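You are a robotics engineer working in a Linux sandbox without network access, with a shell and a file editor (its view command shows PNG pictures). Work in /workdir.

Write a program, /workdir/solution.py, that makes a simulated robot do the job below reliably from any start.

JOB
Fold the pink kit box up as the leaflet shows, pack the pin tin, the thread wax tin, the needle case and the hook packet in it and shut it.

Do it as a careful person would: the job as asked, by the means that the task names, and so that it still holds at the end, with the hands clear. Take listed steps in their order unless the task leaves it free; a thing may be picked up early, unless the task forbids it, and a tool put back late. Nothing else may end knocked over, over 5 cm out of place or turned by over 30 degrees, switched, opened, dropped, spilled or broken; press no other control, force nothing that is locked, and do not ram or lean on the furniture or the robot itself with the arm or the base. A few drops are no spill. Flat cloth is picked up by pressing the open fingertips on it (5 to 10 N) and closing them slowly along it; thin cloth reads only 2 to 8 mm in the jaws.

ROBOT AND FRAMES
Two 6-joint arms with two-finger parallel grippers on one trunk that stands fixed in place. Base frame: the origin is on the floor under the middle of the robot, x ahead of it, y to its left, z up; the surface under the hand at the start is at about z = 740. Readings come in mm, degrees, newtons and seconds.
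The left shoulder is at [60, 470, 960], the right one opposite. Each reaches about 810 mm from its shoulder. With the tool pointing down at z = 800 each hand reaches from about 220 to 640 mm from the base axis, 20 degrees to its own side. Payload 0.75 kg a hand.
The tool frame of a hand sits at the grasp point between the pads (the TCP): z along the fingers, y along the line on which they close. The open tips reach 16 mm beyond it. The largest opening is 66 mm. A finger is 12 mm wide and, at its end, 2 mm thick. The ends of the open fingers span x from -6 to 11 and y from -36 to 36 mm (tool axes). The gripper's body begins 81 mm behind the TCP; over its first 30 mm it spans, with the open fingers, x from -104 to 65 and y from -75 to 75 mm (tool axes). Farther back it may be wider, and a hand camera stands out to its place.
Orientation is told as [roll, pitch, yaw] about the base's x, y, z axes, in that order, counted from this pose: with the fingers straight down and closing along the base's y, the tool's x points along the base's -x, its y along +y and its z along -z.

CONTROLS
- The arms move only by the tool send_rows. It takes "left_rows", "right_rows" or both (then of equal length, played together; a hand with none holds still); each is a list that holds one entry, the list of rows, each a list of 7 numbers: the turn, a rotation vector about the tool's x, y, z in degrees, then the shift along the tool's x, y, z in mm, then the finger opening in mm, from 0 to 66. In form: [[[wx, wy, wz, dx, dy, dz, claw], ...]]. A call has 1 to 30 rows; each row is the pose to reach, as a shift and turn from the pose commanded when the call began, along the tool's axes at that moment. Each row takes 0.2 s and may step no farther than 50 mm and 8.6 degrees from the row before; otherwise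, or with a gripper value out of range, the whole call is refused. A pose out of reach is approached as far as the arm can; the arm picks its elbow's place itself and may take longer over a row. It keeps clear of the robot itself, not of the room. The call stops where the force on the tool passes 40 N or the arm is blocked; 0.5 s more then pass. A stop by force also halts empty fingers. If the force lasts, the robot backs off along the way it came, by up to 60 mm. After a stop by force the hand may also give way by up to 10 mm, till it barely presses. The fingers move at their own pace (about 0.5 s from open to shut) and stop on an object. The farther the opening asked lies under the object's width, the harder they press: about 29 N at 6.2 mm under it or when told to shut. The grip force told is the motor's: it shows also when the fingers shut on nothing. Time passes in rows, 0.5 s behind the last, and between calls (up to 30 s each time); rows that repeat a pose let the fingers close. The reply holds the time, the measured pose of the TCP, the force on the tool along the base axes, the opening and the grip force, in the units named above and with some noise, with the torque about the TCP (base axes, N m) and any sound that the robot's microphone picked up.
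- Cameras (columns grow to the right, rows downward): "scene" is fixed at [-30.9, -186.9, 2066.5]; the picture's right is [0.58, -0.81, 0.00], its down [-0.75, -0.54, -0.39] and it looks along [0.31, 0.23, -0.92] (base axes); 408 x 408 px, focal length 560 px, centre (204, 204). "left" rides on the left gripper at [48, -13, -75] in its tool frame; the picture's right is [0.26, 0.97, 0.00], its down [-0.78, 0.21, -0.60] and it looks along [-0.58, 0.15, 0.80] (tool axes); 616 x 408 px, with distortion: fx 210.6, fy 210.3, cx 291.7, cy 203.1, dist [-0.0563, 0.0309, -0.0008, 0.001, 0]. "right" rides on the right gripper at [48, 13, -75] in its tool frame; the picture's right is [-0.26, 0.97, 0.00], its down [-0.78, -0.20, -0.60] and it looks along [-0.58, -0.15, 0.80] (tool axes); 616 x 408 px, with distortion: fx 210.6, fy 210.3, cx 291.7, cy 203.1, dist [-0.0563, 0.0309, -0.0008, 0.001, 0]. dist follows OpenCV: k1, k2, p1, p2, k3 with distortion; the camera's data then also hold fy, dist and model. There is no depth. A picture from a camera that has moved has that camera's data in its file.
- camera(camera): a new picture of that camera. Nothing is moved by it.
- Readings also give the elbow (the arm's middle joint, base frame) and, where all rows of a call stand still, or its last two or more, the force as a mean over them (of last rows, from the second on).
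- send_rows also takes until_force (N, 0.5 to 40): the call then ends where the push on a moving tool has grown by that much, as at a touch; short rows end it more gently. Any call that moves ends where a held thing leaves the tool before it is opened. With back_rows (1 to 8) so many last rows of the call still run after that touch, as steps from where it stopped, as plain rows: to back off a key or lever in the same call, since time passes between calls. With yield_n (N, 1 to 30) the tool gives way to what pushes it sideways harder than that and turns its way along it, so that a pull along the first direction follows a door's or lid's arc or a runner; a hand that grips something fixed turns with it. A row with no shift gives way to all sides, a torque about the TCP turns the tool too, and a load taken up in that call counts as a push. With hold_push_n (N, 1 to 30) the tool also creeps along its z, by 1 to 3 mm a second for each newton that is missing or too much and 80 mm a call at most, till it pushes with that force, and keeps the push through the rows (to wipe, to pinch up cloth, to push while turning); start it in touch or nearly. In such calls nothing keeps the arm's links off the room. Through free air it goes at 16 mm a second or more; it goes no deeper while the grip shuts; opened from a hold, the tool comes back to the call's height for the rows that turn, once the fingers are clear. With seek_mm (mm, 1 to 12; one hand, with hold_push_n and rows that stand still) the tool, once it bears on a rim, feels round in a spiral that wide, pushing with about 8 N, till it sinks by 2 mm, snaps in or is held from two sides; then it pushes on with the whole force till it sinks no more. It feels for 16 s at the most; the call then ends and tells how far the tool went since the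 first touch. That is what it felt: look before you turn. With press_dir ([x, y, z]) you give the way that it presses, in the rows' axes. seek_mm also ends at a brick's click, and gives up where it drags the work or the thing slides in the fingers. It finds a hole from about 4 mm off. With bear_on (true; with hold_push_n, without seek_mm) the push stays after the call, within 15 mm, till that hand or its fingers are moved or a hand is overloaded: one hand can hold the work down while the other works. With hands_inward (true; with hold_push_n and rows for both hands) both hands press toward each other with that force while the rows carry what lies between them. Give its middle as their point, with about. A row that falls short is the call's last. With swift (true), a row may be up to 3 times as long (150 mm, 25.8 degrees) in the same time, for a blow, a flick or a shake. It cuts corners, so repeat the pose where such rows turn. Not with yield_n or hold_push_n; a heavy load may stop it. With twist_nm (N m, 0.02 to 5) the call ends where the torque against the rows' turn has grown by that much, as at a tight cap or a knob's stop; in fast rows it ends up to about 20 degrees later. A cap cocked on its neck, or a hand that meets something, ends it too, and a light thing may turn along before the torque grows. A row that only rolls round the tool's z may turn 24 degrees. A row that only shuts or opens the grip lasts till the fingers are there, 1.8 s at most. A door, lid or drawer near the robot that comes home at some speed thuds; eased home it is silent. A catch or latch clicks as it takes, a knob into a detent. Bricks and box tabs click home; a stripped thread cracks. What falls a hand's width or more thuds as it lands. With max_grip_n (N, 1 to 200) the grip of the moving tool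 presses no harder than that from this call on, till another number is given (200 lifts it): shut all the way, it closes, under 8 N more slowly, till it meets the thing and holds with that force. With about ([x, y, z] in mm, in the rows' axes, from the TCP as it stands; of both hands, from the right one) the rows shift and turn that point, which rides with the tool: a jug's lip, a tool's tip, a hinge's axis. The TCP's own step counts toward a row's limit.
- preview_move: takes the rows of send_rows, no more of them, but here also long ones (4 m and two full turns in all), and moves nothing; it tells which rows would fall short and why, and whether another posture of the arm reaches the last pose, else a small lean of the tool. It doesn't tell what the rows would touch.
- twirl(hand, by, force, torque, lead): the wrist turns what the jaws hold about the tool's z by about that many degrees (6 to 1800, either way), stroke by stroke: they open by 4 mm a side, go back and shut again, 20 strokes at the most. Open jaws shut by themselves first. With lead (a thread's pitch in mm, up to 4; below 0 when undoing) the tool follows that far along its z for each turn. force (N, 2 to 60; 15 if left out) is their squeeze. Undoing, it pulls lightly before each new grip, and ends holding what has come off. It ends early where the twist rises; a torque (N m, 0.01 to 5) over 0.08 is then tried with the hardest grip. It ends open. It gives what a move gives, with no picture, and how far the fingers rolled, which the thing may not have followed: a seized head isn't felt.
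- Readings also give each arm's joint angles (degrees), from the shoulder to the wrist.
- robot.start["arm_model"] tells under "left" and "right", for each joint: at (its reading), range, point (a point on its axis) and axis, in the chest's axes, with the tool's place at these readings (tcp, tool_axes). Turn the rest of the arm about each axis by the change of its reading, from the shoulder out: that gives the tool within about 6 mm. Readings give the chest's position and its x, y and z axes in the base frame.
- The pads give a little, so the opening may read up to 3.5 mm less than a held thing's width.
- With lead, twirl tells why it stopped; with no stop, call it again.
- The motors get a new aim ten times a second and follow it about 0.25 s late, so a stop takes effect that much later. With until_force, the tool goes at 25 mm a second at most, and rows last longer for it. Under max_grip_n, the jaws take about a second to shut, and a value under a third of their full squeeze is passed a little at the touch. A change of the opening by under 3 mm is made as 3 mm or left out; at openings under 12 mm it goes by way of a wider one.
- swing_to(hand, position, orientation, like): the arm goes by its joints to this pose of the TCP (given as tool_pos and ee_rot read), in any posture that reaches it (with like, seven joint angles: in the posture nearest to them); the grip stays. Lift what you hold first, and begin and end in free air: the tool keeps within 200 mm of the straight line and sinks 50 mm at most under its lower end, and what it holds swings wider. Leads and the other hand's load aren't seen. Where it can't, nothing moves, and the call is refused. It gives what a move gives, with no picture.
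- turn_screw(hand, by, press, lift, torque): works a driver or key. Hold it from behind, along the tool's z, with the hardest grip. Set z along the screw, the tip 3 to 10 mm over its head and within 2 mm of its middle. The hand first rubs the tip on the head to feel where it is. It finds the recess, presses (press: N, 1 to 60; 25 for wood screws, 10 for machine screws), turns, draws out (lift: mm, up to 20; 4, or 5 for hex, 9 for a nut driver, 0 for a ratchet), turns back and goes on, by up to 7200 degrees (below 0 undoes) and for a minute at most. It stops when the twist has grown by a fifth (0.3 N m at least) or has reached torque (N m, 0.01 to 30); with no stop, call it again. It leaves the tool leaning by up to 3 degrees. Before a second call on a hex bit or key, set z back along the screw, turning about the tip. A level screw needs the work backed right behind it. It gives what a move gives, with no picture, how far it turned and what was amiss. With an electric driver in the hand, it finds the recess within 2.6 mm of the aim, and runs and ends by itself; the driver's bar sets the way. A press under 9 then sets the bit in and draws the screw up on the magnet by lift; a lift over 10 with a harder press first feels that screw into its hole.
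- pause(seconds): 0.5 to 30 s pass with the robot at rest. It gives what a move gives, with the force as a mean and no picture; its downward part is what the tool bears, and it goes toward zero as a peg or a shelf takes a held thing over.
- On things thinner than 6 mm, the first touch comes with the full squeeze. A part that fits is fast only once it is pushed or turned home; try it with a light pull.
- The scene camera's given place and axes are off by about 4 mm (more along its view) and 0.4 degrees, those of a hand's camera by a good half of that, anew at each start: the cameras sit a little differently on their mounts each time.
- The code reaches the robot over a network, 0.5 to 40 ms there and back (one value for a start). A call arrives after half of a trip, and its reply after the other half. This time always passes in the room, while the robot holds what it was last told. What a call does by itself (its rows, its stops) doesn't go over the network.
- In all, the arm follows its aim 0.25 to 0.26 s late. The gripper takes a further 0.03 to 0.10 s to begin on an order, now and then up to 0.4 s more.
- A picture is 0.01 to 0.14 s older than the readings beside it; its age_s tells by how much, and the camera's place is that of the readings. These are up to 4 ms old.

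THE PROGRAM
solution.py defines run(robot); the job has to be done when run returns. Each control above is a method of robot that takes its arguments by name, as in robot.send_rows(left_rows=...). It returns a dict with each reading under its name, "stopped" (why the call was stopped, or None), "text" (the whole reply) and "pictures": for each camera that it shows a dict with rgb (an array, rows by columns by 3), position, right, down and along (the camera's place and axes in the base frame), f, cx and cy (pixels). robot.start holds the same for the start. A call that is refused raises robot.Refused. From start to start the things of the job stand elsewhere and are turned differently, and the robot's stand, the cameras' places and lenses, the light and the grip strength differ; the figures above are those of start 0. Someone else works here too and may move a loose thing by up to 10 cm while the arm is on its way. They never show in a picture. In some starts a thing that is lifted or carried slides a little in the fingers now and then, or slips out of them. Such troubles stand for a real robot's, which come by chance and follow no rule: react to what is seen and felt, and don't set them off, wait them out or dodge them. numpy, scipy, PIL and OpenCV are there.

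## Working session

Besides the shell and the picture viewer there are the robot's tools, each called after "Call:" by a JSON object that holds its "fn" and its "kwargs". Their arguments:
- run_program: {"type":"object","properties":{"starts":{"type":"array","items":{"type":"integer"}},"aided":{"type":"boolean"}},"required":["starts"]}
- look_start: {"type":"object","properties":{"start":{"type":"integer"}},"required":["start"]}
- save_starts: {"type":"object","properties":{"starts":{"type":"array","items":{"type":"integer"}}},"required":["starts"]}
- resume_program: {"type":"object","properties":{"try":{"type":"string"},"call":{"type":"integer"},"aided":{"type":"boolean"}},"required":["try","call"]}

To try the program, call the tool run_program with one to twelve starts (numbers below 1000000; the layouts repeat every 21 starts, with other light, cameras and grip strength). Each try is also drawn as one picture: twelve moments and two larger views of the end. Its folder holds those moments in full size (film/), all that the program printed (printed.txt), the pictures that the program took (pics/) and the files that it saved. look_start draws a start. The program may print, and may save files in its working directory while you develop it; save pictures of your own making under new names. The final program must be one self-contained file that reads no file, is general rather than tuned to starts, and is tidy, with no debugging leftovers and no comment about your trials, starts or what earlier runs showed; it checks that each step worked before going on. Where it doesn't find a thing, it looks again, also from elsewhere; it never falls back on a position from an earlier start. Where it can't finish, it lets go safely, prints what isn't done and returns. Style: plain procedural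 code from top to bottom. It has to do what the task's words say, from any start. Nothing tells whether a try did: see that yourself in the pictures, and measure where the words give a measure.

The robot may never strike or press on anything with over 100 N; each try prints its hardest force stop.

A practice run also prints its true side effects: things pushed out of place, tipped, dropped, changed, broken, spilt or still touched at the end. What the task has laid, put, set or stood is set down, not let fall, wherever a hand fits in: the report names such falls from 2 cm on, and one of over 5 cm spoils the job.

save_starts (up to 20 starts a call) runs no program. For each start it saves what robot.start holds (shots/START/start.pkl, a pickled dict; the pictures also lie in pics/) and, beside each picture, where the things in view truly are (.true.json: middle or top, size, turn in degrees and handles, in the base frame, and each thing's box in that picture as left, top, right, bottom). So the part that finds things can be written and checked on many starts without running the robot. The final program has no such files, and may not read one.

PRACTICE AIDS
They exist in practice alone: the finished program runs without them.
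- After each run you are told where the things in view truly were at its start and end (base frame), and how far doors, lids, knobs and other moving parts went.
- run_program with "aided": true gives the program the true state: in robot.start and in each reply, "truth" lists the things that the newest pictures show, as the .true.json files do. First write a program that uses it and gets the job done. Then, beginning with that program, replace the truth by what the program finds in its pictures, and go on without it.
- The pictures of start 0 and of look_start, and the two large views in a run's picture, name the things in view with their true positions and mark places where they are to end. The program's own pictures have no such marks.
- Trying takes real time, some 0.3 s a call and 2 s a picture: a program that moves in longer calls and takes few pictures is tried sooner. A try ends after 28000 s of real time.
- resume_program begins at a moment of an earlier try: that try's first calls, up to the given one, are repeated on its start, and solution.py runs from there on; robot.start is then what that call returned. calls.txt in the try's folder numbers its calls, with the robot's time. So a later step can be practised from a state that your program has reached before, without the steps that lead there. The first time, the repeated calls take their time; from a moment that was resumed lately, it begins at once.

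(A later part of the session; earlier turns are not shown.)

```bash
cd /workdir; cat src/a_head.py src/b_vision.py
```

```text
"""Fold the pink kit box, pack the four notions in it and shut it."""
import re
from collections import namedtuple
from contextlib import suppress
from itertools import product

import cv2
import numpy as np
from scipy.ndimage import map_coordinates
from scipy.spatial import cKDTree
from scipy.spatial.distance import cdist
from scipy.spatial.transform import Rotation

TABLE = 740.0
HANDS = ("left", "right")
UP = np.array([0.0, 0.0, 1.0])
state = {}


class Trouble(Exception):
    """A step did not work and cannot be mended."""


class Mishap(Exception):
    """A stroke went wrong and may be tried again."""


# ---------------------------------------------------------------- geometry

def vec(*parts):
    return np.array(parts, float)


def unit(v):
    return np.asarray(v, float) / np.linalg.norm(v)


def turn(rotvec):
    """Rotation matrix of a rotation vector in degrees."""
    return cv2.Rodrigues(np.radians(np.asarray(rotvec, float)))[0]


def rotvec(R):
    return Rotation.from_matrix(R).as_rotvec(degrees=True)


def rot_y(deg):
    c, s = np.cos(np.radians(deg)), np.sin(np.radians(deg))
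    return np.array([[c, 0, s], [0, 1, 0], [-s, 0, c]])


def rot_z(deg):
    c, s = np.cos(np.radians(deg)), np.sin(np.radians(deg))
    return np.array([[c, -s, 0], [s, c, 0], [0, 0, 1]])


def wrap(deg):
    return (deg + 180) % 360 - 180


def tool_axes(along, closing):
    """Tool axes with the fingers along one direction, closing as near as may be along another."""
    z = unit(along)
    y = unit(closing - z * (z @ closing))
    return np.stack([np.cross(y, z), y, z], 1)


# ---------------------------------------------------------------- the arms

SIDE = {"left": 1, "right": -1}
UPPER_ARM, ELBOW_OFFSET, FOREARM, WRIST = 300.0, 59.55, 300.0, 199.7


def shoulder(hand):
    return vec(60, 470 * SIDE[hand], 960)


def forward(hand, q):
    """Pose of the TCP at the six joint angles q."""
    s = -SIDE[hand]
    upper = rot_z(s * q[0]) @ rot_y(q[1])
    fore = upper @ rot_y(q[2])
    R = fore @ rot_z(s * q[3]) @ rot_y(q[4]) @ rot_z(s * q[5])
    return shoulder(hand) + upper @ vec(ELBOW_OFFSET, 0, UPPER_ARM) + FOREARM * fore[:, 2] + WRIST * R[:, 2], R


def inverse(hand, p, R):
    """Joint angles for a pose of the TCP; beyond reach, those of the stretched arm."""
    s = -SIDE[hand]
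    w = p - WRIST * R[:, 2] - shoulder(hand)
    upper, offset = np.hypot(UPPER_ARM, ELBOW_OFFSET), np.arctan2(ELBOW_OFFSET, UPPER_ARM)
    bend = np.arccos(np.clip((w @ w - upper ** 2 - FOREARM ** 2) / (2 * upper * FOREARM), -1, 1))
    lift = np.arctan2(np.hypot(w[0], w[1]), w[2]) - np.arctan2(FOREARM * np.sin(bend), upper + FOREARM * np.cos(bend))
    waist, lift, elbow = np.degrees([np.arctan2(w[1], w[0]), lift - offset, bend + offset])
    M = (rot_z(waist) @ rot_y(lift + elbow)).T @ R
    roll, pitch, spin = np.degrees([np.arctan2(M[1, 2], M[0, 2]), np.arccos(np.clip(M[2, 2], -1, 1)),
                                    np.arctan2(M[2, 1], -M[2, 0])])
    return vec(s * waist, lift, elbow, s * roll, pitch, s * spin)


def joint_margin(hand, p, R):
    """Degrees by which a pose stays inside the joint ranges and away from the arm's singular postures."""
    q = inverse(hand, p, R)
    return min(68 - q[1], (q[2] - 42) / 2, 170 - q[2], 170 - abs(q[3]), q[4] - 10, 124 - q[4], 172 - abs(q[5]))


# ---------------------------------------------------------------- the hands

TIP = vec(2.8, 0, 16)


def fingertip(finger, claw):
    """Middle of a fingertip's inner edge in the tool frame; finger is +1 or -1, or 0 for the point between them."""
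    return TIP + vec(0, finger * claw / 2, 0)


def finger_edges(finger, claw):
    """Points along the four long edges of a finger, or of both."""
    tip = np.array([(-2, 0, 16), (7.5, 0, 16), (-2, 2.3, 16), (7.5, 2.3, 16)])
    root = np.array([(-23, 3, -44), (27, 3, -44), (-20, 27, -44), (22, 27, -44)])
    points = (tip + (root - tip) * np.linspace(0, 1, 61)[:, None, None]).reshape(-1, 3) + vec(0, claw / 2, 0)
    return np.vstack([points * [1, s, 1] for s in ([finger] if finger else [-1, 1])])


FINGER_BALLS = np.array([(2.8, 1.5, 12, 5), (2.8, 4, 0, 9), (8, 8, -15, 11), (-4, 8, -15, 11), (14, 14, -38, 16),
                         (-12, 14, -38, 16), (8, 15, -60, 18), (-8, 15, -60, 18)])
BODY_BALLS = np.array([(x, y, -82, 20) for x in (-10, 10) for y in (-62, -35, 0, 35, 62)] + [
    (-12, 0, -113, 33), (-55, 0, -120, 16), (-80, 0, -115, 30), (-100, 0, -112, 31), (50, 13, -79, 18),
    (50, -13, -79, 18), (0, 0, -150, 38), (0, 0, -195, 40)])
FINGERS = 2 * len(FINGER_BALLS)


def hand_balls(hand, p, R, claw):
    """Centres and radii of balls that cover the fingers (they come first), the gripper and the forearm."""
    finger = FINGER_BALLS + [0, claw / 2, 0, 0]
    balls = np.vstack([finger, finger * [1, -1, 1, 1], BODY_BALLS])
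    q = inverse(hand, p, R)
    forearm = rot_z(-SIDE[hand] * q[0]) @ rot_y(q[1] + q[2])[:, 2]
    return (np.vstack([balls[:, :3] @ R.T + p, p - WRIST * R[:, 2] - np.outer([50, 100, 150, 200], forearm)]),
            np.r_[balls[:, 3], 32, 32, 35, 35])


def gap_between(a, b):
    return (cdist(a[0], b[0]) - a[1][:, None] - b[1]).min()


# ---------------------------------------------------------------- the blank

CARD = 2.8


def both_halves(half):
    return half + [(-x, y) for x, y in half[::-1]]


def blank_panels():
    """Each panel's parent, a point of its crease, its direction from the crease and its outline, lying flat.

    The box frame has its origin under the middle of the floor and its y toward the lid."""
    panels = {
        "floor": (None, None, None, both_halves([(96.4, -71.6), (96.4, 71.6)])),
        "front": ("floor", (0, -71.6), (0, -1), both_halves([(96.4, -119.7), (96.4, -71.6)])),
        "rim": ("front", (0, -119.7), (0, -1), both_halves([(94.2, -126.4), (94.6, -119.7)])),
        "inner": ("rim", (0, -126.4), (0, -1), both_halves(
            [(36, -170.9), (37.7, -173.7), (69.8, -173.7), (71.5, -170.9), (91.4, -170.9), (94.2, -126.4)])),
        "back": ("floor", (0, 71.6), (0, 1), both_halves([(96.4, 71.6), (96.4, 119.7)])),
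        "lid": ("back", (0, 119.7), (0, 1), both_halves([(92, 119.7), (92, 252.7)])),
        "flap": ("lid", (0, 252.7), (0, 1), both_halves([(87.8, 252.7), (76.3, 292.2)]))}
    pairs = {
        "side": ("floor", (96.4, 0), (1, 0), [(96.4, -68.3), (144.4, -68.3), (144.4, 68.3), (96.4, 68.3)]),
        "front ear": ("side", (0, -68.3), (0, -1),
                      [(99.7, -126.6), (133, -126.6), (142.9, -106.7), (142.9, -68.3), (99.7, -68.3)]),
        "back ear": ("side", (0, 68.3), (0, 1),
                     [(99.7, 68.3), (142.9, 68.3), (142.9, 103.3), (133, 122.6), (99.7, 122.6)]),
        "wing": ("lid", (92, 0), (1, 0),
                 [(92, 124.3), (102, 127.5), (109.5, 132.7), (116, 140), (132.2, 171), (132.2, 229.6), (92, 245.8)])}
    for s in (-1, 1):
        for name, (parent, crease, way, outline) in pairs.items():
            panels[name, s] = ((parent, s) if parent in pairs else parent, (s * crease[0], crease[1]),
                               (s * way[0], way[1]), [(s * x, y) for x, y in outline][::s])
    return panels


PANELS = blank_panels()
NAMES = list(PANELS)
INDEX = {name: i for i, name in enumerate(NAMES)}


def blank_samples():
    """A map of the flat blank (half millimetres), and points with tangents along every outline and slot."""
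    layout = np.full((1000, 640), -1, np.int16)
    slots = [[(s * x, y) for x, y in [(35.2, -67), (35.2, -62.8), (71.5, -62.8), (71.5, -67)]][::s] for s in (-1, 1)]
    rows = []
    for i, outline in [(i, PANELS[name][3]) for i, name in enumerate(NAMES)] + [(-1, slot) for slot in slots]:
        outline = np.array(outline, float)
        cv2.fillPoly(layout, [np.round((outline + [160, 190]) * 32).astype(np.int32)], i, shift=4)
        for a, b in zip(outline, np.roll(outline, -1, 0)):
            n = max(1, int(np.linalg.norm(b - a) / 2))
            rows += [(max(i, 0), *(a + (b - a) * (k + 0.5) / n), 0, *unit(b - a), 0) for k in range(n)]
    rows = np.array(rows)
    return layout, rows[:, 0].astype(int), rows[:, 1:4], rows[:, 4:7]


def carried_by(name):
    return [] if name == "floor" else [name] + carried_by(PANELS[name][0])


LAYOUT, EDGE_PANEL, EDGE_POINT, EDGE_TANGENT = blank_samples()
MOVED_BY = np.array([[crease in carried_by(name) for crease in NAMES] for name in NAMES], int)


def panel_frames(angles):
    """For each panel the turn and shift that take it from the flat blank to its place in the box frame.

    The panel that lies on the mat, the base, keeps its place."""
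    R, t = np.zeros((len(NAMES), 3, 3)), np.zeros((len(NAMES), 3))
    R[0], t[0] = np.eye(3), UP * CARD / 2
    for i in range(1, len(NAMES)):
        parent, crease, way, _ = PANELS[NAMES[i]]
        j, fold, c = INDEX[parent], turn(vec(way[1], -way[0], 0) * angles[i]), vec(*crease, 0)
        R[i], t[i] = R[j] @ fold, t[j] + R[j] @ (c - fold @ c)
    base = INDEX[state["base"]]
    return R[base].T @ R, (t - t[base]) @ R[base] + t[0]


def panel_at(x, y):
    """Number of the panel at points of the flat blank, or -1."""
    return LAYOUT[np.clip((y + 190) * 2 + 0.5, 0, 999).astype(int), np.clip((x + 160) * 2 + 0.5, 0, 639).astype(int)]


CUT_EDGE = panel_at(*(EDGE_POINT + 1.5 * np.cross(EDGE_TANGENT, UP))[:, :2].T) < 0


def cast(frames, origin, rays):
    """How far along each ray it first meets the card (inf where it does not)."""
    depth = np.full(len(rays), np.inf)
    for i, (R, t) in enumerate(zip(*frames)):
        o, d = (origin - t) @ R, rays @ R
        for face in (-CARD / 2, CARD / 2):
            k = (face - o[2]) / np.where(abs(d[:, 2]) < 1e-9, 1e-9, d[:, 2])
            hit = (panel_at(o[0] + k * d[:, 0], o[1] + k * d[:, 1]) == i) & (k > 0)
            depth = np.where(hit, np.minimum(depth, k), depth)
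    return depth


def card_cloud(angles, without=()):
    """Points that cover the card, but for some panels, in the box frame."""
    x, y = (grid.ravel() for grid in np.meshgrid(np.arange(-144, 145, 6.0), np.arange(-170, 292, 6.0)))
    panel = np.r_[panel_at(x, y), EDGE_PANEL[::2]]
    keep = ~np.isin(panel, [-1] + [INDEX[name] for name in without])
    R, t = panel_frames(angles)
    return np.einsum("nij,nj->ni", R[panel[keep]], np.vstack([np.c_[x, y, 0 * x], EDGE_POINT[::2]])[keep]) + t[panel[keep]]


def panel_point(angles, name, spot):
    """Where a spot of the flat blank lies in the box frame, and the axes of its panel."""
    R, t = (part[INDEX[name]] for part in panel_frames(angles))
    return R @ vec(*spot, 0) + t, R

# ---------------------------------------------------------------- pictures

def camera_given(picture):
    axes = np.stack([picture["right"], picture["down"], picture["along"]], 1)
    return np.array(picture["position"], float), Rotation.from_matrix(axes).as_matrix()


def lens(picture):
    K = np.array([[picture["f"], 0, picture["cx"] - 0.5], [0, picture.get("fy", picture["f"]), picture["cy"] - 0.5],
                  [0, 0, 1]])
    return K, np.array(picture.get("dist", np.zeros(5)), float)


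def undistort(picture, pixels):
    """Pixels as points of the ideal image plane, one unit before the camera."""
    if len(pixels) == 0:
        return np.zeros((0, 2))
    pixels = np.array(pixels, float).reshape(-1, 1, 2)
    return cv2.undistortPointsIter(pixels, *lens(picture), None, None, (3, 15, 1e-4)).reshape(-1, 2)


def colours(picture):
    """The smoothed picture and its log ratios red/green and blue/green, balanced on the cutting mat."""
    image = cv2.GaussianBlur(picture["rgb"].astype(np.float32), (0, 0), 0.9) + 2
    red, blue = np.log(image[..., 0] / image[..., 1]), np.log(image[..., 2] / image[..., 1])
    mat = (red < -0.25) & (red > -0.65) & (blue < -0.1) & (blue > -0.45) & (image[..., 1] > 50)
    if mat.sum() > 1500:
        red, blue = red - np.median(red[mat]) - 0.44, blue - np.median(blue[mat]) - 0.23
    return image, red, blue


def card_and_mat(image, red, blue):
    card = (red > 0.14) & (red < 0.6) & (blue > -0.12) & (blue < 0.13) & (image[..., 0] > 70)
    return card, (red < -0.17) & (blue < -0.08) & (image[..., 1] > 35)


def find_edges(picture, layer, least, bright, dark):
    """Edges of a layer between two masks, on the ideal image plane, with normals toward the dark side."""
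    gx, gy = (cv2.Sobel(layer, cv2.CV_32F, *d) / 8 for d in ((1, 0), (0, 1)))
    strength = np.hypot(gx, gy)
    rows, cols = (i + 4 for i in np.nonzero(strength[4:-4, 4:-4] > least))
    pixels, peak = np.stack([cols, rows], 1).astype(float), strength[rows, cols]
    normals = -np.stack([gx[rows, cols], gy[rows, cols]], 1) / peak[:, None]

    def beside(values, step, order=0):
        return map_coordinates(values, (pixels + step * normals).T[::-1], order=order, mode="nearest")

    before, after = beside(strength, -1, 1), beside(strength, 1, 1)
    keep = (peak > before) & (peak >= after) & beside(bright, -2.5) & beside(dark, 2.5)
    shift = 0.5 * (before - after) / np.minimum(before - 2 * peak + after, -1e-6)
    pixels, normals = (pixels + shift[:, None] * normals)[keep], normals[keep]
    points = undistort(picture, pixels)
    along = undistort(picture, pixels + normals[:, ::-1] * [-1, 1]) - points
    return points, along[:, ::-1] * [1, -1] / np.linalg.norm(along, axis=1, keepdims=True)


def find_flutes(picture, image, red, blue):
    """The pale flutes that show in the card's cut edges, on the ideal image plane."""
    green, card = image[..., 1], card_and_mat(image, red, blue)[0].astype(np.uint8)
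    peaks = (green == cv2.dilate(green, np.ones((3, 3)))) & (cv2.morphologyEx(green, cv2.MORPH_OPEN, np.ones((11, 11))) < 0.8 * green)
    pale = (abs(red) < 0.11) & (blue > -0.3) & (blue < 0.06) & (green > 70)
    return undistort(picture, np.argwhere(peaks & pale & (cv2.dilate(card, np.ones((11, 11))) > 0))[:, ::-1])


def robot_parts(image):
    return (image.max(2) < 110) & (np.ptp(image, axis=2) < 22)


# ---------------------------------------------------------------- the estimate
# One Gaussian estimate holds the box's pose, its crease angles, and the errors of the arms and cameras.

def state_slots():
    sizes = {"box": 6, "creases": len(NAMES), "scene": 6}
    for hand in HANDS:
        sizes.update({(hand, "offset"): 6, (hand, "play"): 6, (hand, "mount"): 6, (hand, "sag"): 2})
    ends = np.cumsum(list(sizes.values()))
    return {name: np.arange(end - n, end) for (name, n), end in zip(sizes.items(), ends)}, ends[-1]


SLOT, STATE_SIZE = state_slots()
PLACE = SLOT["box"][[0, 1, 5]]
Fit = namedtuple("Fit", "mean cov base worth share")
FLUTE_WORTH = 5
PLAY = vec(0.3, 0.15, 0.2, 0.3, 0.3, 0.35)


def begin_estimate(start):
    spread = np.zeros(STATE_SIZE)
    spread[SLOT["box"]] = [30, 30, 0.1, 0.03, 0.03, 8]
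    spread[SLOT["creases"]] = 0.1
    spread[SLOT["scene"]] = [4, 4, 7, 0.4, 0.4, 0.4]
    for hand in HANDS:
        spread[SLOT[hand, "offset"]] = [1.5, 1.5, 1.5, 3, 3, 3]
        spread[SLOT[hand, "play"]] = PLAY
< truncated lines 354-415 >
...ne"]]
        return o + error[:3], turn(error[3:]) @ C
    hand = view["camera"]
    (p, R), (o, C), error = true_from_read(hand, *view["read"], x), state["mount", hand], x[SLOT[hand, "mount"]]
    return p + R @ (o + error[:3]), R @ turn(error[3:]) @ C


def camera_in_box(view, x):
    (o, C), (b, B) = camera_pose(view, x), box_pose(x)
    return (o - b) @ B, B.T @ C


def camera_jacobian(view, x):
    """How the camera's place and axes in the box frame change with the estimate."""
    camera = view["camera"]
    own = [SLOT["scene"]] if camera == "scene" else [SLOT[camera, part] for part in ("offset", "mount", "sag")]
    o, C = camera_in_box(view, x)
    J = np.zeros((6, STATE_SIZE))
    for i in np.concatenate([SLOT["box"], *own]):
        o1, C1 = camera_in_box(view, x + 0.01 * (np.arange(STATE_SIZE) == i))
        W = C1 @ C.T
        J[:, i] = np.r_[o1 - o, W[2, 1], W[0, 2], W[1, 0]] / 0.01
    if camera != "scene":
        J[:, SLOT[camera, "play"]] = J[:, SLOT[camera, "offset"]]
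    return J


def model_edges(frames, o, C, f, cut):
    """The box's outline, or the middles of its cut edges, as a camera sees them:
    panels, points in the box frame, image points and outward normals."""
    R, t = frames[0][EDGE_PANEL], frames[1][EDGE_PANEL]
    eye = np.einsum("nij,ni->nj", R, o - t) - EDGE_POINT
    rim_seen = eye[:, 0] * EDGE_TANGENT[:, 1] - eye[:, 1] * EDGE_TANGENT[:, 0] > 0
    flat = EDGE_POINT + np.outer(np.sign(eye[:, 2]) * np.where(rim_seen, -1, 1), UP * CARD / 2 * (not cut))
    points = np.einsum("nij,nj->ni", R, flat) + t
    seen, tangent = (points - o) @ C, np.einsum("nij,nj->ni", R, EDGE_TANGENT) @ C
    image = seen[:, :2] / np.maximum(seen[:, 2:], 1)
    along = tangent[:, :2] - image * tangent[:, 2:]
    normals = along[:, ::-1] * [-1, 1] * np.sign(eye[:, 2:]) / (np.linalg.norm(along, axis=1, keepdims=True) + 1e-9)
    k = np.nonzero((seen[:, 2] > 20) & (abs(image) < 2.2).all(1) & (rim_seen & CUT_EDGE | (not cut)))[0]
    depth = cast(frames, o, np.c_[image[k] + normals[k] * 1.5 / f * (not cut), np.ones(len(k))] @ C.T)
    k = k[depth > seen[k, 2] - 4 if cut else np.isinf(depth)]
    return EDGE_PANEL[k], points[k], image[k], normals[k]


def edge_residuals(view, x, reach):
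    """Match the view's edges and flutes to the model: residuals (pixels), their Jacobian, and what each counts."""
    frames, (o, C), f = panel_frames(x[SLOT["creases"]]), camera_in_box(view, x), view["picture"]["f"]
    matches = [(np.zeros(0, int), np.zeros((0, 3)), np.zeros((0, 2)), np.zeros((0, 2)), np.zeros((0, 2)), np.zeros(0))]
    for cut, (seen, facing) in enumerate((view["edges"], (view["flutes"], 0 * view["flutes"]))):
        panel, points, image, normals = model_edges(frames, o, C, f, cut)
        if len(panel) and len(seen):
            gap, j = cKDTree(np.c_[image * f, normals * reach * (not cut)]).query(np.c_[seen * f, facing * reach])
            matches.append((panel[j], points[j], image[j], normals[j] / (1 + cut), seen, (gap < reach) * FLUTE_WORTH ** cut))
    panel, points, image, normals, seen, counts = map(np.concatenate, zip(*matches))
    gradient = np.c_[normals, -(normals * image).sum(1)] @ C.T * f / ((points - o) @ C[:, 2:])
    J = np.c_[-gradient, np.cross(gradient, points - o)] @ camera_jacobian(view, x)
    for i in range(1, len(NAMES)):
        _, crease, way, _ = PANELS[NAMES[i]]
        axis, pivot = frames[0][i] @ vec(way[1], -way[0], 0), frames[0][i] @ vec(*crease, 0) + frames[1][i]
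        moved = MOVED_BY[panel, i] - MOVED_BY[INDEX[state["base"]], i]
        J[:, SLOT["creases"][i]] = np.radians(np.cross(points - pivot, gradient) @ axis) * moved
    return ((image - seen) * normals).sum(1) * f, J, counts


def fit_view(view, prior=None, cov=None):
    """The estimate, or a guess in its place, as one view would change it."""
    prior, information = state["mean"] if prior is None else prior, np.linalg.inv(state["cov"] if cov is None else cov)
    x = prior.copy()
    for scale in (16, 10, 6, 4, 2.5, 1.5, 1, 1):
        residual, J, counts = edge_residuals(view, x, 3 * scale + 6)
        weight = counts / (1 + (residual / scale) ** 2) ** 2 / (10 * scale ** 2)
        H = information + J.T @ (J * weight[:, None])
        x -= np.linalg.solve(H, J.T @ (weight * residual) + information @ (x - prior))
    matched = counts[abs(residual) < 1.5]
    return Fit(x, np.linalg.inv(H), state["base"], matched.sum(), ((matched == 1).sum() + 40) / (len(view["edges"][0]) + 40))


def other_guesses():
    """The estimate with a crease that was just worked at other angles, or with the box shifted."""
    mean, cov = state["mean"], state["cov"]
    spread = np.sqrt(np.diag(cov))
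    for i in SLOT["creases"][spread[SLOT["creases"]] > 4]:
        yield from ((np.where(np.arange(STATE_SIZE) == i, bend, mean), cov) for bend in (2, 30, 60, 90) if abs(bend - mean[i]) > 12)
    wide = cov.copy()
    wide[PLACE, PLACE] += [64, 64, 9]
    yield mean, wide
    for i in PLACE:
        yield from ((mean + shift * wide[i] / np.sqrt(wide[i, i]), wide) for shift in (-2, 2))


def best_fit(view):
    """The fit of the estimate to a view, unless another guess explains clearly more."""
    fit = fit_view(view)
    for guess in other_guesses():
        if fit.worth > 0.92 * len(view["edges"][0]) + FLUTE_WORTH * len(view["flutes"]) - 10:
            break
        rival = fit_view(view, *guess)
        if rival.worth > 1.04 * fit.worth + 12:
            fit = rival
    return fit


def adopt(fit):
    state["mean"], state["cov"], state["base"] = fit[:3]


def fit_fingers(hand, picture, claw):
    """Learn where a hand's camera sits from the outline of the fingertips; tells whether they were made out."""
    image = colours(picture)[0]
    dark = robot_parts(image)
    edge, edge_normal = find_edges(picture, image.mean(2), 5, ~dark, dark)
    corners = np.array([(-9.7, 2.2, -6), (-2, 0, 16), (7.5, 0, 16), (7.5, 3.2, 16), (12.1, 12.2, -6)]) + [0, claw / 2, 0]
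    lines = [(s, corners[i] * [1, s, 1], corners[i + 1] * [1, s, 1]) for s in (-1, 1) for i in (0, 1, 3)]
    points = np.vstack([np.linspace(a, b, 24)[2:-2] for _, a, b in lines])
    tangents = np.repeat([s * (b - a) for s, a, b in lines], 20, 0)
    (o, C), slots, f = state["mount", hand], SLOT[hand, "mount"], picture["f"]
    prior, information, x = state["mean"], np.linalg.inv(state["cov"]), state["mean"].copy()
    for scale in (8, 5, 3, 2, 1, 1):
        eye, axes = o + x[slots[:3]], turn(x[slots[3:]]) @ C
        seen, tangent = (points - eye) @ axes, tangents @ axes
        image = seen[:, :2] / seen[:, 2:]
        normals = (tangent[:, :2] - image * tangent[:, 2:])[:, ::-1] * [-1, 1]
        normals /= np.linalg.norm(normals, axis=1, keepdims=True)
        gap, j = cKDTree(np.c_[edge * f, edge_normal * 25]).query(np.c_[image * f, normals * 25])
        residual = ((image - edge[j]) * normals).sum(1) * f
        gradient = np.c_[normals, -(normals * image).sum(1)] @ axes.T * f / seen[:, 2:]
        J = np.zeros((len(points), STATE_SIZE))
        J[:, slots] = np.c_[-gradient, np.radians(np.cross(gradient, points - eye))]
        weight = (gap < 3 * scale + 3) / (1 + (residual / scale) ** 2) ** 2 / (3 * scale ** 2)
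        H = information + J.T @ (J * weight[:, None])
        x -= np.linalg.solve(H, J.T @ (weight * residual) + information @ (x - prior))
    found = ((gap < 5) & (abs(residual) < 1)).reshape(6, -1).mean(1).min() > 0.4
    if found:
        state["mean"], state["cov"] = x, np.linalg.inv(H)
    return found


def make_view(camera, picture, reply):
    layers = colours(picture)
    return {"camera": camera, "picture": picture, "colours": layers,
            "edges": find_edges(picture, layers[0][..., 0], 5, *card_and_mat(*layers)), "flutes": find_flutes(picture, *layers),
            "read": None if camera == "scene" else read_pose(reply, camera)}


def pixels_of(view, points):
    """Where points of the base frame lie in a view's picture; those behind the camera or far aside, outside it."""
    o, C = camera_pose(view)
    seen = (np.reshape(points, (-1, 3)) - o) @ C
    pixels = cv2.projectPoints(seen, np.zeros(3), np.zeros(3), *lens(view["picture"]))[0].reshape(-1, 2)
    pixels[(seen[:, 2] < 5) | (abs(seen[:, :2]).max(1) > 2.2 * seen[:, 2])] = -99
    return pixels


def on_plane(view, layer, xs, ys, z):
    """A layer of a picture as it lies on a level plane; rows go along x and columns along y."""
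    grid = np.stack(np.meshgrid(xs, ys, [z], indexing="ij"), -1)
    return cv2.remap(layer.astype(np.float32), pixels_of(view, grid).astype(np.float32).reshape(len(xs), -1, 2), None,
                     cv2.INTER_LINEAR)


def box_candidates(view, yaws, cell=6):
    """Places (x, y, yaw) at which the card, folded as it is, covers most of the pink in a view; the best first."""
    card, hidden = card_and_mat(*view["colours"])[0], robot_parts(view["colours"][0])
    xs, ys = np.arange(-120, 960, cell), np.arange(-840, 780, cell)
    pink = on_plane(view, np.where(card, 1, np.where(hidden, 0, -1)), xs, ys, TABLE)
    eye, cloud, found = camera_pose(view)[0] - box_pose()[0], card_cloud(creases()), []
    for yaw in yaws:
        points = cloud @ rot_z(yaw).T
        cells = np.round((points[:, :2] - np.outer(points[:, 2] / eye[2], eye[:2])) / cell).astype(int)
        shadow = np.zeros(np.ptp(cells, axis=0) + 1, np.float32)
        shadow[tuple((cells - cells.min(0)).T)] = 1
        cover = cv2.matchTemplate(pink, cv2.morphologyEx(shadow, cv2.MORPH_CLOSE, np.ones((3, 3))), cv2.TM_CCORR)
        corner = np.unravel_index(cover.argmax(), cover.shape) - cells.min(0)
        found.append((cover.max(), vec(xs[0] + corner[0] * cell, ys[0] + corner[1] * cell, yaw)))
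    return [place for _, place in sorted(found, key=lambda entry: -entry[0])]


def box_is_near(place, spread):
    reset(PLACE, place, [spread, spread, spread / 2])


def find_box(view, yaws):
    """Search a whole view for the box, which may lie on its floor or its lid once the back wall is folded;
    tells whether a place was found that explains the card's edges."""
    before, fits = Fit(state["mean"].copy(), state["cov"].copy(), state["base"], 0, 0), []
    for state["base"] in ("floor", "back") if state["clicks"] else ("floor",):
        places = []
        for place in box_candidates(view, yaws)[:5]:
            box_is_near(place, 12)
            places.append(fit_view(view))
        box_is_near(max(places, key=lambda fit: fit.worth).mean[PLACE], 8)
        fits += [*places, best_fit(view)]
    fit = max(fits, key=lambda fit: fit.worth)
    found = fit.share > 0.75 and fit.worth > 100
    adopt(fit if found else before)
    say("find_box", view["camera"], found, fit.base, [(round(f.worth), round(f.share, 2)) for f in fits[5::6]], len(view["edges"][0]), est_line(), "TRUE", truth_line())
    return found


# ---------------------------------------------------------------- the notions
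# Each is known by its colour and outline; its place is the middle of its foot and its turn.

Thing = namedtuple("Thing", "length width height red blue brightness")
BOARD = "notions board"
THINGS = {
    BOARD: Thing(240, 160, 8, (-0.06, 0.16), (-0.42, -0.19), 70),
    "pin tin": Thing(50, 50, 18, (-2, -0.36), (-0.12, 0.2), 50),
    "thread wax tin": Thing(44, 44, 18, (-0.08, 0.26), (-2, -0.56), 60),
    "needle case": Thing(85, 28, 18, (0.02, 0.7), (0.2, 2), 25),
    "hook packet": Thing(65, 40, 18, (-0.1, 0.17), (-0.19, 0.1), 125)}
NOTIONS = list(THINGS)[1:]


def footprint(name, yaw):
    length, width = THINGS[name][:2]
    if length == width:
        return np.array([(rot_z(deg) @ vec(length / 2, 0, 0))[:2] for deg in range(0, 360, 10)])
    return np.array([(1, 1), (-1, 1), (-1, -1), (1, -1)]) * [length / 2, width / 2] @ rot_z(yaw)[:2, :2].T


def lies_within(point, centre, yaw, length, width):
    return (abs((point - centre) @ rot_z(yaw))[:2] < [length / 2, width / 2]).all()


def support_at(point):
    """The height of what a thing stands on."""
    if lies_within(point, box_pose()[0], box_place()[2], 193, 143):
        return TABLE + CARD
    on_board = BOARD in state["things"] and lies_within(point, *state["things"][BOARD], *THINGS[BOARD][:2])
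    return TABLE + THINGS[BOARD].height * on_board


def match_thing(view, name, near, reach, yaws, cell):
    """How well (up to 2) a thing's top stands out at its best place within reach of a point, and that place."""
    thing, (image, red, blue) = THINGS[name], view["colours"]
    own = ((thing.red[0] < red) & (red < thing.red[1]) & (thing.blue[0] < blue) & (blue < thing.blue[1])
           & (image[..., 1] > thing.brightness))
    half = int((np.hypot(thing.length, thing.width) / 2 + 26) / cell)
    xs, ys = (near[i] + cell * np.arange(-(reach[i] // cell) - half, reach[i] // cell + half + 1) for i in (0, 1))
    layer = on_plane(view, np.where(own, 1, np.where(robot_parts(image), 0, -1)), xs, ys, near[2] + thing.height)
    layer = cv2.morphologyEx(layer, cv2.MORPH_CLOSE, np.ones((9 // cell,) * 2))
    eye, found = camera_pose(view)[0] - near, []

    def filled(points):
        hull = cv2.convexHull(np.round((points[:, ::-1] / cell + half) * 16).astype(np.int32))
        return cv2.fillConvexPoly(np.zeros((2 * half + 1,) * 2, np.float32), hull, 1, shift=4)

    for yaw in yaws if thing.length > thing.width else [0]:
        outline = footprint(name, yaw)
        top, whole = filled(outline), filled(np.vstack([outline, outline + eye[:2] * thing.height / eye[2]]))
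        ring = cv2.dilate(whole, np.ones((1 + 2 * (7 // cell),) * 2)) - whole
        score = cv2.matchTemplate(layer, top / top.sum() - ring / ring.sum(), cv2.TM_CCORR)
        i, j = np.unravel_index(score.argmax(), score.shape)
        found.append((score[i, j], vec(xs[i + half], ys[j + half], near[2]), yaw))
    return max(found, key=lambda entry: entry[0])


def find_things(view, *names):
    """Search the table in a view for some things, and note their places; tells whether all were seen."""
    seen = 0
    for name in names:
        _, point, yaw = match_thing(view, name, vec(410, 0, TABLE + 4), (225, 450), range(0, 180, 6), 3)
        point[2] = TABLE if name == BOARD else support_at(point)
        score, point, yaw = match_thing(view, name, point, (14, 14), yaw + np.arange(-7.5, 8, 1.5), 1)
        say("thing", name, round(score, 2), point, yaw, "TRUE", TRUTH.get(name, {}).get("centre"), TRUTH.get(name, {}).get("yaw"))
        if score > (0.85 if name == BOARD else 1.3):
            state["things"][name], seen = (point, yaw), seen + 1
    return seen == len(names)


def thing_cloud(name):
    """Points that cover a thing's top."""
    point, yaw = state["things"][name]
    outline = footprint(name, yaw)
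    rim = np.vstack([np.linspace(a, b, 2 + int(np.linalg.norm(b - a) / 6)) for a, b in zip(outline, np.roll(outline, 1, 0))])
    points = np.vstack([rim * share for share in np.linspace(1, 0.2, 5)])
    return np.c_[points, np.full(len(points), THINGS[name].height)] + point
```

```bash
cd /workdir; sed -n 92,162p src/b_vision.py; cat src/c_motion.py
```

```text
    spread[SLOT["scene"]] = [4, 4, 7, 0.4, 0.4, 0.4]
    for hand in HANDS:
        spread[SLOT[hand, "offset"]] = [1.5, 1.5, 1.5, 3, 3, 3]
        spread[SLOT[hand, "play"]] = PLAY
        spread[SLOT[hand, "mount"]] = [2, 2, 3.5, 0.3, 0.3, 0.3]
        spread[SLOT[hand, "sag"]] = 0.7
        p, R = read_pose(start, hand)
        o, C = camera_given(start["pictures"][hand])
        state["mount", hand] = (o - p) @ R, R.T @ C
    state["mean"], state["cov"], state["base"] = np.zeros(STATE_SIZE), np.diag(spread ** 2), "floor"
    state["things"], state["packed"], state["fallen"] = {}, set(), set()


def read_pose(reply, hand):
    R = Rotation.from_euler("xyz", reply[hand + "_ee_rot"], degrees=True).as_matrix()
    return np.array(reply[hand + "_tool_pos"], float), R @ np.diag([-1.0, 1.0, -1.0])


def reset(slots, mean, spread):
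    """Forget what is known of some entries of the estimate."""
    state["cov"][slots, :] = state["cov"][:, slots] = 0
    state["mean"][slots], state["cov"][slots, slots] = mean, np.square(spread)


def loosen(slots, spread):
    state["cov"][slots, slots] += np.square(spread)


def joint_error(hand, q, x):
    """True minus read joint angles."""
    error = x[SLOT[hand, "offset"]] + x[SLOT[hand, "play"]]
    error[1:3] += x[SLOT[hand, "sag"]] * (np.sin(np.radians([q[1] + 11, q[1] + q[2]])) - 0.8)
    return error


def true_from_read(hand, p, R, x=None):
    q = inverse(hand, p, R)
    return forward(hand, q + joint_error(hand, q, state["mean"] if x is None else x))


def box_pose(x=None):
    box = (state["mean"] if x is None else x)[SLOT["box"]]
    return box[:3] + UP * TABLE, turn([box[3], box[4], 0]) @ rot_z(box[5])


def box_place():
    return state["mean"][PLACE]


def angle(name):
    return state["mean"][SLOT["creases"][INDEX[name]]]


def creases(changed=()):
    """All crease angles, some of them changed."""
    angles = state["mean"][SLOT["creases"]].copy()
    for name, value in dict(changed).items():
        angles[INDEX[name]] = value
    return angles


def camera_pose(view, x=None):
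    """Where the camera of a view truly was."""
    x = state["mean"] if x is None else x
    if view["camera"] == "scene":
        (o, C), error = camera_given(view["picture"]), x[SLOT["scene"]]
        return o + error[:3], turn(error[3:]) @ C
    hand = view["camera"]
    (p, R), (o, C), error = true_from_read(hand, *view["read"], x), state["mount", hand], x[SLOT[hand, "mount"]]
    return p + R @ (o + error[:3]), R @ turn(error[3:]) @ C



# ---------------------------------------------------------------- moving
# The joints are springs with friction: each is led by its friction's width in the way it is going,
# and aimed beyond its place by as much as makes the fingertips push with the force that is wanted.

FRICTION = vec(0.12, 0.88, 0.38, 0.2, 0.27, 0.2)
STIFFNESS = vec(145, 210, 320, 35, 80, 8)
Pose = namedtuple("Pose", "p R claw force", defaults=(np.zeros(3),))


def begin(robot):
    state.clear()
    state["robot"], state["reply"], state["clicks"], state["inset"], state["pressed"] = robot, robot.start, 0, 0, set()
    for hand in HANDS:
        restart_command(hand)
        state["claw", hand] = float(np.clip(robot.start[hand + "_gripper_width"], 0, 66))
    begin_estimate(robot.start)


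def read_joints(hand):
    return inverse(hand, *read_pose(state["reply"], hand))


def restart_command(hand):
    state["command", hand] = read_pose(state["reply"], hand)
    state["aim", hand], state["force", hand] = read_joints(hand), np.zeros(3)
    state["lead", hand], state["bias", hand], state["hold", hand] = np.zeros(6), np.zeros(6), None
    state["strained", hand] = False


def hand_pose(hand):
    """Where the hand truly is."""
    return Pose(*true_from_read(hand, *read_pose(state["reply"], hand)), state["reply"][hand + "_gripper_width"])


def aimed_pose(hand):
    """Where the hand was last sent."""
    return Pose(*true_from_read(hand, *forward(hand, state["aim", hand])), state["claw", hand], state["force", hand])


def height_over_aim(hand):
    return hand_pose(hand).p[2] - aimed_pose(hand).p[2]


def joints_for(hand, pose):
    """The joint readings at which the hand truly has this pose."""
    q = inverse(hand, pose.p, pose.R)
    return q - joint_error(hand, q - joint_error(hand, q, state["mean"]), state["mean"])


def give(hand, q, force):
    """By how many degrees each joint gives while the fingertips push with this force."""
    if not force.any():
        return np.zeros(6)
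    tips = [p + R @ TIP for p, R in (forward(hand, q + step) for step in np.vstack([np.zeros(6), np.eye(6) / 100]))]
    return np.degrees(np.degrees((tips[1:] - tips[0]) @ force / 10) / STIFFNESS)


def between(a, b, step, degrees):
    """Evenly spaced poses from a (left out) to b."""
    swing = rotvec(a.R.T @ b.R)
    n = int(np.ceil(max(1e-6, np.linalg.norm(b.p - a.p) / step, np.linalg.norm(swing) / degrees,
                        np.linalg.norm(b.force - a.force) / 4)))
    return [Pose(a.p + (b.p - a.p) * k, a.R @ turn(swing * k), a.claw + (b.claw - a.claw) * k,
                 a.force + (b.force - a.force) * k) for k in np.arange(1, n + 1) / n]


def send(tracks, **options):
    """Play tracks of (joint readings, opening, force) for one hand or both."""
    rows = {hand: [Pose(*state["command", hand], state["claw", hand])] for hand in tracks}
    last = {hand: state["aim", hand] + give(hand, state["aim", hand], state["force", hand]) for hand in tracks}
    for k in range(max(map(len, tracks.values()))):
        steps = {}
        for hand, track in tracks.items():
            q, claw, force = track[min(k, len(track) - 1)]
            state["aim", hand], state["claw", hand], state["force", hand] = q, float(np.clip(claw, 0, 66)), force
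            state["strained", hand] |= force.any()
            q = q + give(hand, q, force)
            state["lead", hand], last[hand] = np.clip(state["lead", hand] + 12 * (q - last[hand]), -FRICTION, FRICTION), q
            target = Pose(*forward(hand, q + state["lead", hand] - state["bias", hand]), state["claw", hand])
            steps[hand] = between(rows[hand][-1], target, 48, 8.4)
        for hand, poses in steps.items():
            rows[hand] += poses + poses[-1:] * (max(map(len, steps.values())) - len(poses))
    for hand in tracks:
        reset(SLOT[hand, "play"], 0, PLAY)
    play({hand: rows[hand][1:] for hand in tracks}, options)


def play(rows, options):
    """Send rows of read poses; card that merely slides out from between open fingers does not end the move."""
    while any(rows.values()):
        arguments, done = {}, 30
        for hand in rows:
            (p, R), part = state["command", hand], rows[hand][:done]
            arguments[hand + "_rows"] = [[np.r_[rotvec(R.T @ row.R), (row.p - p) @ R, np.clip(row.claw, 0, 66)].tolist()
                                          for row in part]]
            state["command", hand] = part[-1][:2]
        reply = state["reply"] = state["robot"].send_rows(**arguments, **options)
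        state["clicks"] += "".join(re.findall(r"heard.*", reply["text"])).count("click")
        slid = re.search(r"row (\d+).*left the tool", reply["stopped"] or "")
        short = re.search(r"out of reach.*?row (\d+)", reply["text"])
        if slid and len(rows) == 1 and part[int(slid[1]) - 1].claw > 3:
            done = int(slid[1])
            state["command", hand] = read_pose(reply, hand)
            rows[hand][done:done] = between(Pose(*state["command", hand], part[done - 1].claw), part[done - 1], 48, 8.4)
        elif reply["stopped"] or short:
            for hand in {*rows, *re.findall(r"(left|right) hand", reply["stopped"] or "")}:
                restart_command(hand)
                state["strained", hand] = True
                if not reply["stopped"]:
                    state["command", hand] = rows[hand][int(short[1]) - 1][:2]
            raise Mishap(reply["stopped"] or "the arm fell short")
        rows = {hand: rows[hand][done:] for hand in rows}


def renew_command(hand):
    """Rows count from the arm's last command, which may creep under strain: state it anew, in free air."""
    p, R = state["command", hand]
    orientation = Rotation.from_matrix(R @ np.diag([-1.0, 1.0, -1.0])).as_euler("xyz", degrees=True)
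    drift = read_pose(state["reply"], hand)
    with suppress(state["robot"].Refused):
        state["reply"] = state["robot"].swing_to(hand=hand, position=p.tolist(), orientation=orientation.tolist(),
                                                 like=state["reply"][hand + "_joint angles"])
        state["strained", hand] = False
    say("drift", hand, read_pose(state["reply"], hand)[0] - drift[0], state["strained", hand]) if state["strained", hand] or np.linalg.norm(read_pose(state["reply"], hand)[0] - drift[0]) > 2.5 else None


def line_track(hand, poses, step, degrees=4):
    last, track = aimed_pose(hand), []
    for pose in poses:
        track += [(joints_for(hand, at), at.claw, at.force) for at in between(last, pose, step, degrees)]
        last = pose
    return track


def move(hand, *poses, step=10, degrees=4, **options):
    """Move along straight lines."""
    send({hand: line_track(hand, poses, step, degrees)}, **options)


def glide(hand, *poses):
    """Move along straight lines through free air, and learn by how much the arm ends off its aim."""
    move(hand, *poses)
    state["bias", hand] += 0.8 * (read_joints(hand) - state["aim", hand])


def joint_path(hand, poses):
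    """Poses along a way that is straight in the joints between the given ones."""
    path = []
    for a, b in zip(poses, poses[1:]):
        q0, q1 = inverse(hand, a.p, a.R), inverse(hand, b.p, b.R)
        rough = [forward(hand, q0 + (q1 - q0) * k / 6) for k in range(7)]
        n = 1 + int(sum(max(np.linalg.norm(v[0] - u[0]) / 30, np.linalg.norm(rotvec(u[1].T @ v[1])) / 7)
                        for u, v in zip(rough, rough[1:])))
        path += [Pose(*forward(hand, q0 + (q1 - q0) * k), a.claw + (b.claw - a.claw) * k) for k in np.arange(1, n + 1) / n]
    return path


def swing(hand, *poses):
    """Move through free air, ending gently."""
    path = joint_path(hand, [aimed_pose(hand), *poses])
    path[-1:] = between(([aimed_pose(hand)] + path)[-2], path[-1], 10, 3)
    send({hand: [(joints_for(hand, pose), pose.claw, pose.force) for pose in path]})
    state["bias", hand] += 0.5 * (read_joints(hand) - state["aim", hand])


def set_claw(hand, claw, limit=200):
    send({hand: [(state["aim", hand], claw, state["force", hand])] * 2}, max_grip_n=limit)


def take_view(camera):
    return make_view(camera, state["robot"].camera(camera=camera)["pictures"][camera], state["reply"])


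def look(camera):
    """Take a picture and bring the estimate up to date with it."""
    view = take_view(camera)
    view["fit"] = best_fit(view)
    if view["fit"].share < 0.62:
        raise Mishap("the box does not look as expected")
    adopt(view["fit"])
    return view


# ---------------------------------------------------------------- finding room

PLATFORM_EDGE, PLATFORM_TOP = 183.0, 835.0
LEAFLET_FOOT, LEAFLET_FACE, LEAFLET_HALF = vec(615, 0, TABLE), vec(-0.84, 0, 0.545), 240.0


def other(hand):
    return HANDS[hand == "left"]


def leaning(spin, lean, toward):
    """Tool axes: the fingers down, turned by spin, then tipped by lean so that they point toward a heading."""
    return turn(rot_z(toward) @ vec(0, -lean, 0)) @ rot_z(spin) @ np.diag([-1.0, 1.0, -1.0])


def parked(hand):
    return Pose(vec(270, 370 * SIDE[hand], 1010), leaning(0, 0, 0), 66)


def room_from_platform(balls):
    c, r = balls
    return (np.hypot(np.maximum(c[:, 0] - PLATFORM_EDGE, 0), np.maximum(c[:, 2] - PLATFORM_TOP, 0)) - r).min()


def room_around(hand, pose, balls):
    """Clearance from the leaflet, of all but the fingers from the table, and from the robot's platform,
    which the arm also avoids with its command."""
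    (c, r), room = balls, room_from_platform(balls)
    if room < 50 + 3 * np.linalg.norm(pose.force):
        q = joints_for(hand, pose)
        room = min(room, room_from_platform(hand_balls(hand, *forward(hand, q + give(hand, q, pose.force)), pose.claw)))
    leaflet = np.maximum((c - LEAFLET_FOOT) @ LEAFLET_FACE, abs(c[:, 1]) - LEAFLET_HALF) - r
    return min(room, leaflet.min(), (c[:, 2] - r)[FINGERS:].min() - TABLE)


def card_tree(shapes, without=()):
    """A search tree over the raised card at some sets of crease angles, and over the things around it."""
    b, B = box_pose()
    cloud = np.vstack([card_cloud(angles, [name for name in without if name in INDEX]) for angles in shapes])
    things = [thing_cloud(name) for name in state["things"] if name not in without]
    return cKDTree(np.vstack([cloud[cloud[:, 2] > 6] @ B.T + b, -100 * UP, *things]))


def room_from_card(balls, tree, first=0):
    return (tree.query(balls[0][first:])[0] - balls[1][first:]).min()


def free_way(hand, pose):
    """The most direct way to a pose on which a hand has room, if there is one."""
    start, tree = aimed_pose(hand)._replace(force=np.zeros(3)), card_tree([creases()])
    rest = hand_balls(other(hand), *hand_pose(other(hand))[:3])

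    def room(at):
        balls = hand_balls(hand, *at[:3])
        low = (balls[0][:, 2] - balls[1]).min() - TABLE
        return min(room_around(hand, at, balls), gap_between(balls, rest) - 8, room_from_card(balls, tree), low,
                   4 * joint_margin(hand, at.p, at.R) + 25)

    def via(at, rise, out):
        return at._replace(p=at.p + UP * rise + unit((shoulder(hand) - at.p) * [1, 1, 0]) * out)

    ways = [[pose]] + [[via(start, *shift), via(pose, *shift), pose] for shift in (
        (40, 0), (80, 0), (50, 60), (120, 30), (110, 110), (200, 60))]
    ways += [[via(start, *shift), parked(hand), via(pose, *shift), pose] for shift in ((60, 20), (150, 40))]
    enough, widest = min(18, room(start) - 1, room(pose) - 1), (-np.inf, None)
    for way in ways:
        widest = max(widest, (min(map(room, joint_path(hand, [start, *way]))), way), key=lambda entry: entry[0])
        if widest[0] >= enough:
            break
    return widest[1] if widest[0] >= min(enough, 0) else None


def travel(hand, pose):
    """Bring a hand through free air to a pose."""
    if state["strained", hand]:
        renew_command(hand)
    way = free_way(hand, pose)
    if way is None:
        raise Mishap(f"the {hand} hand finds no free way")
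    swing(hand, *way)


def park(*hands):
    away = [hand for hand in hands or HANDS if np.linalg.norm(aimed_pose(hand).p - parked(hand).p) > 15]
    if len(away) == 2 and free_way(away[0], parked(away[0])) is None:
        away.reverse()
    for hand in away:
        travel(hand, parked(hand))
```

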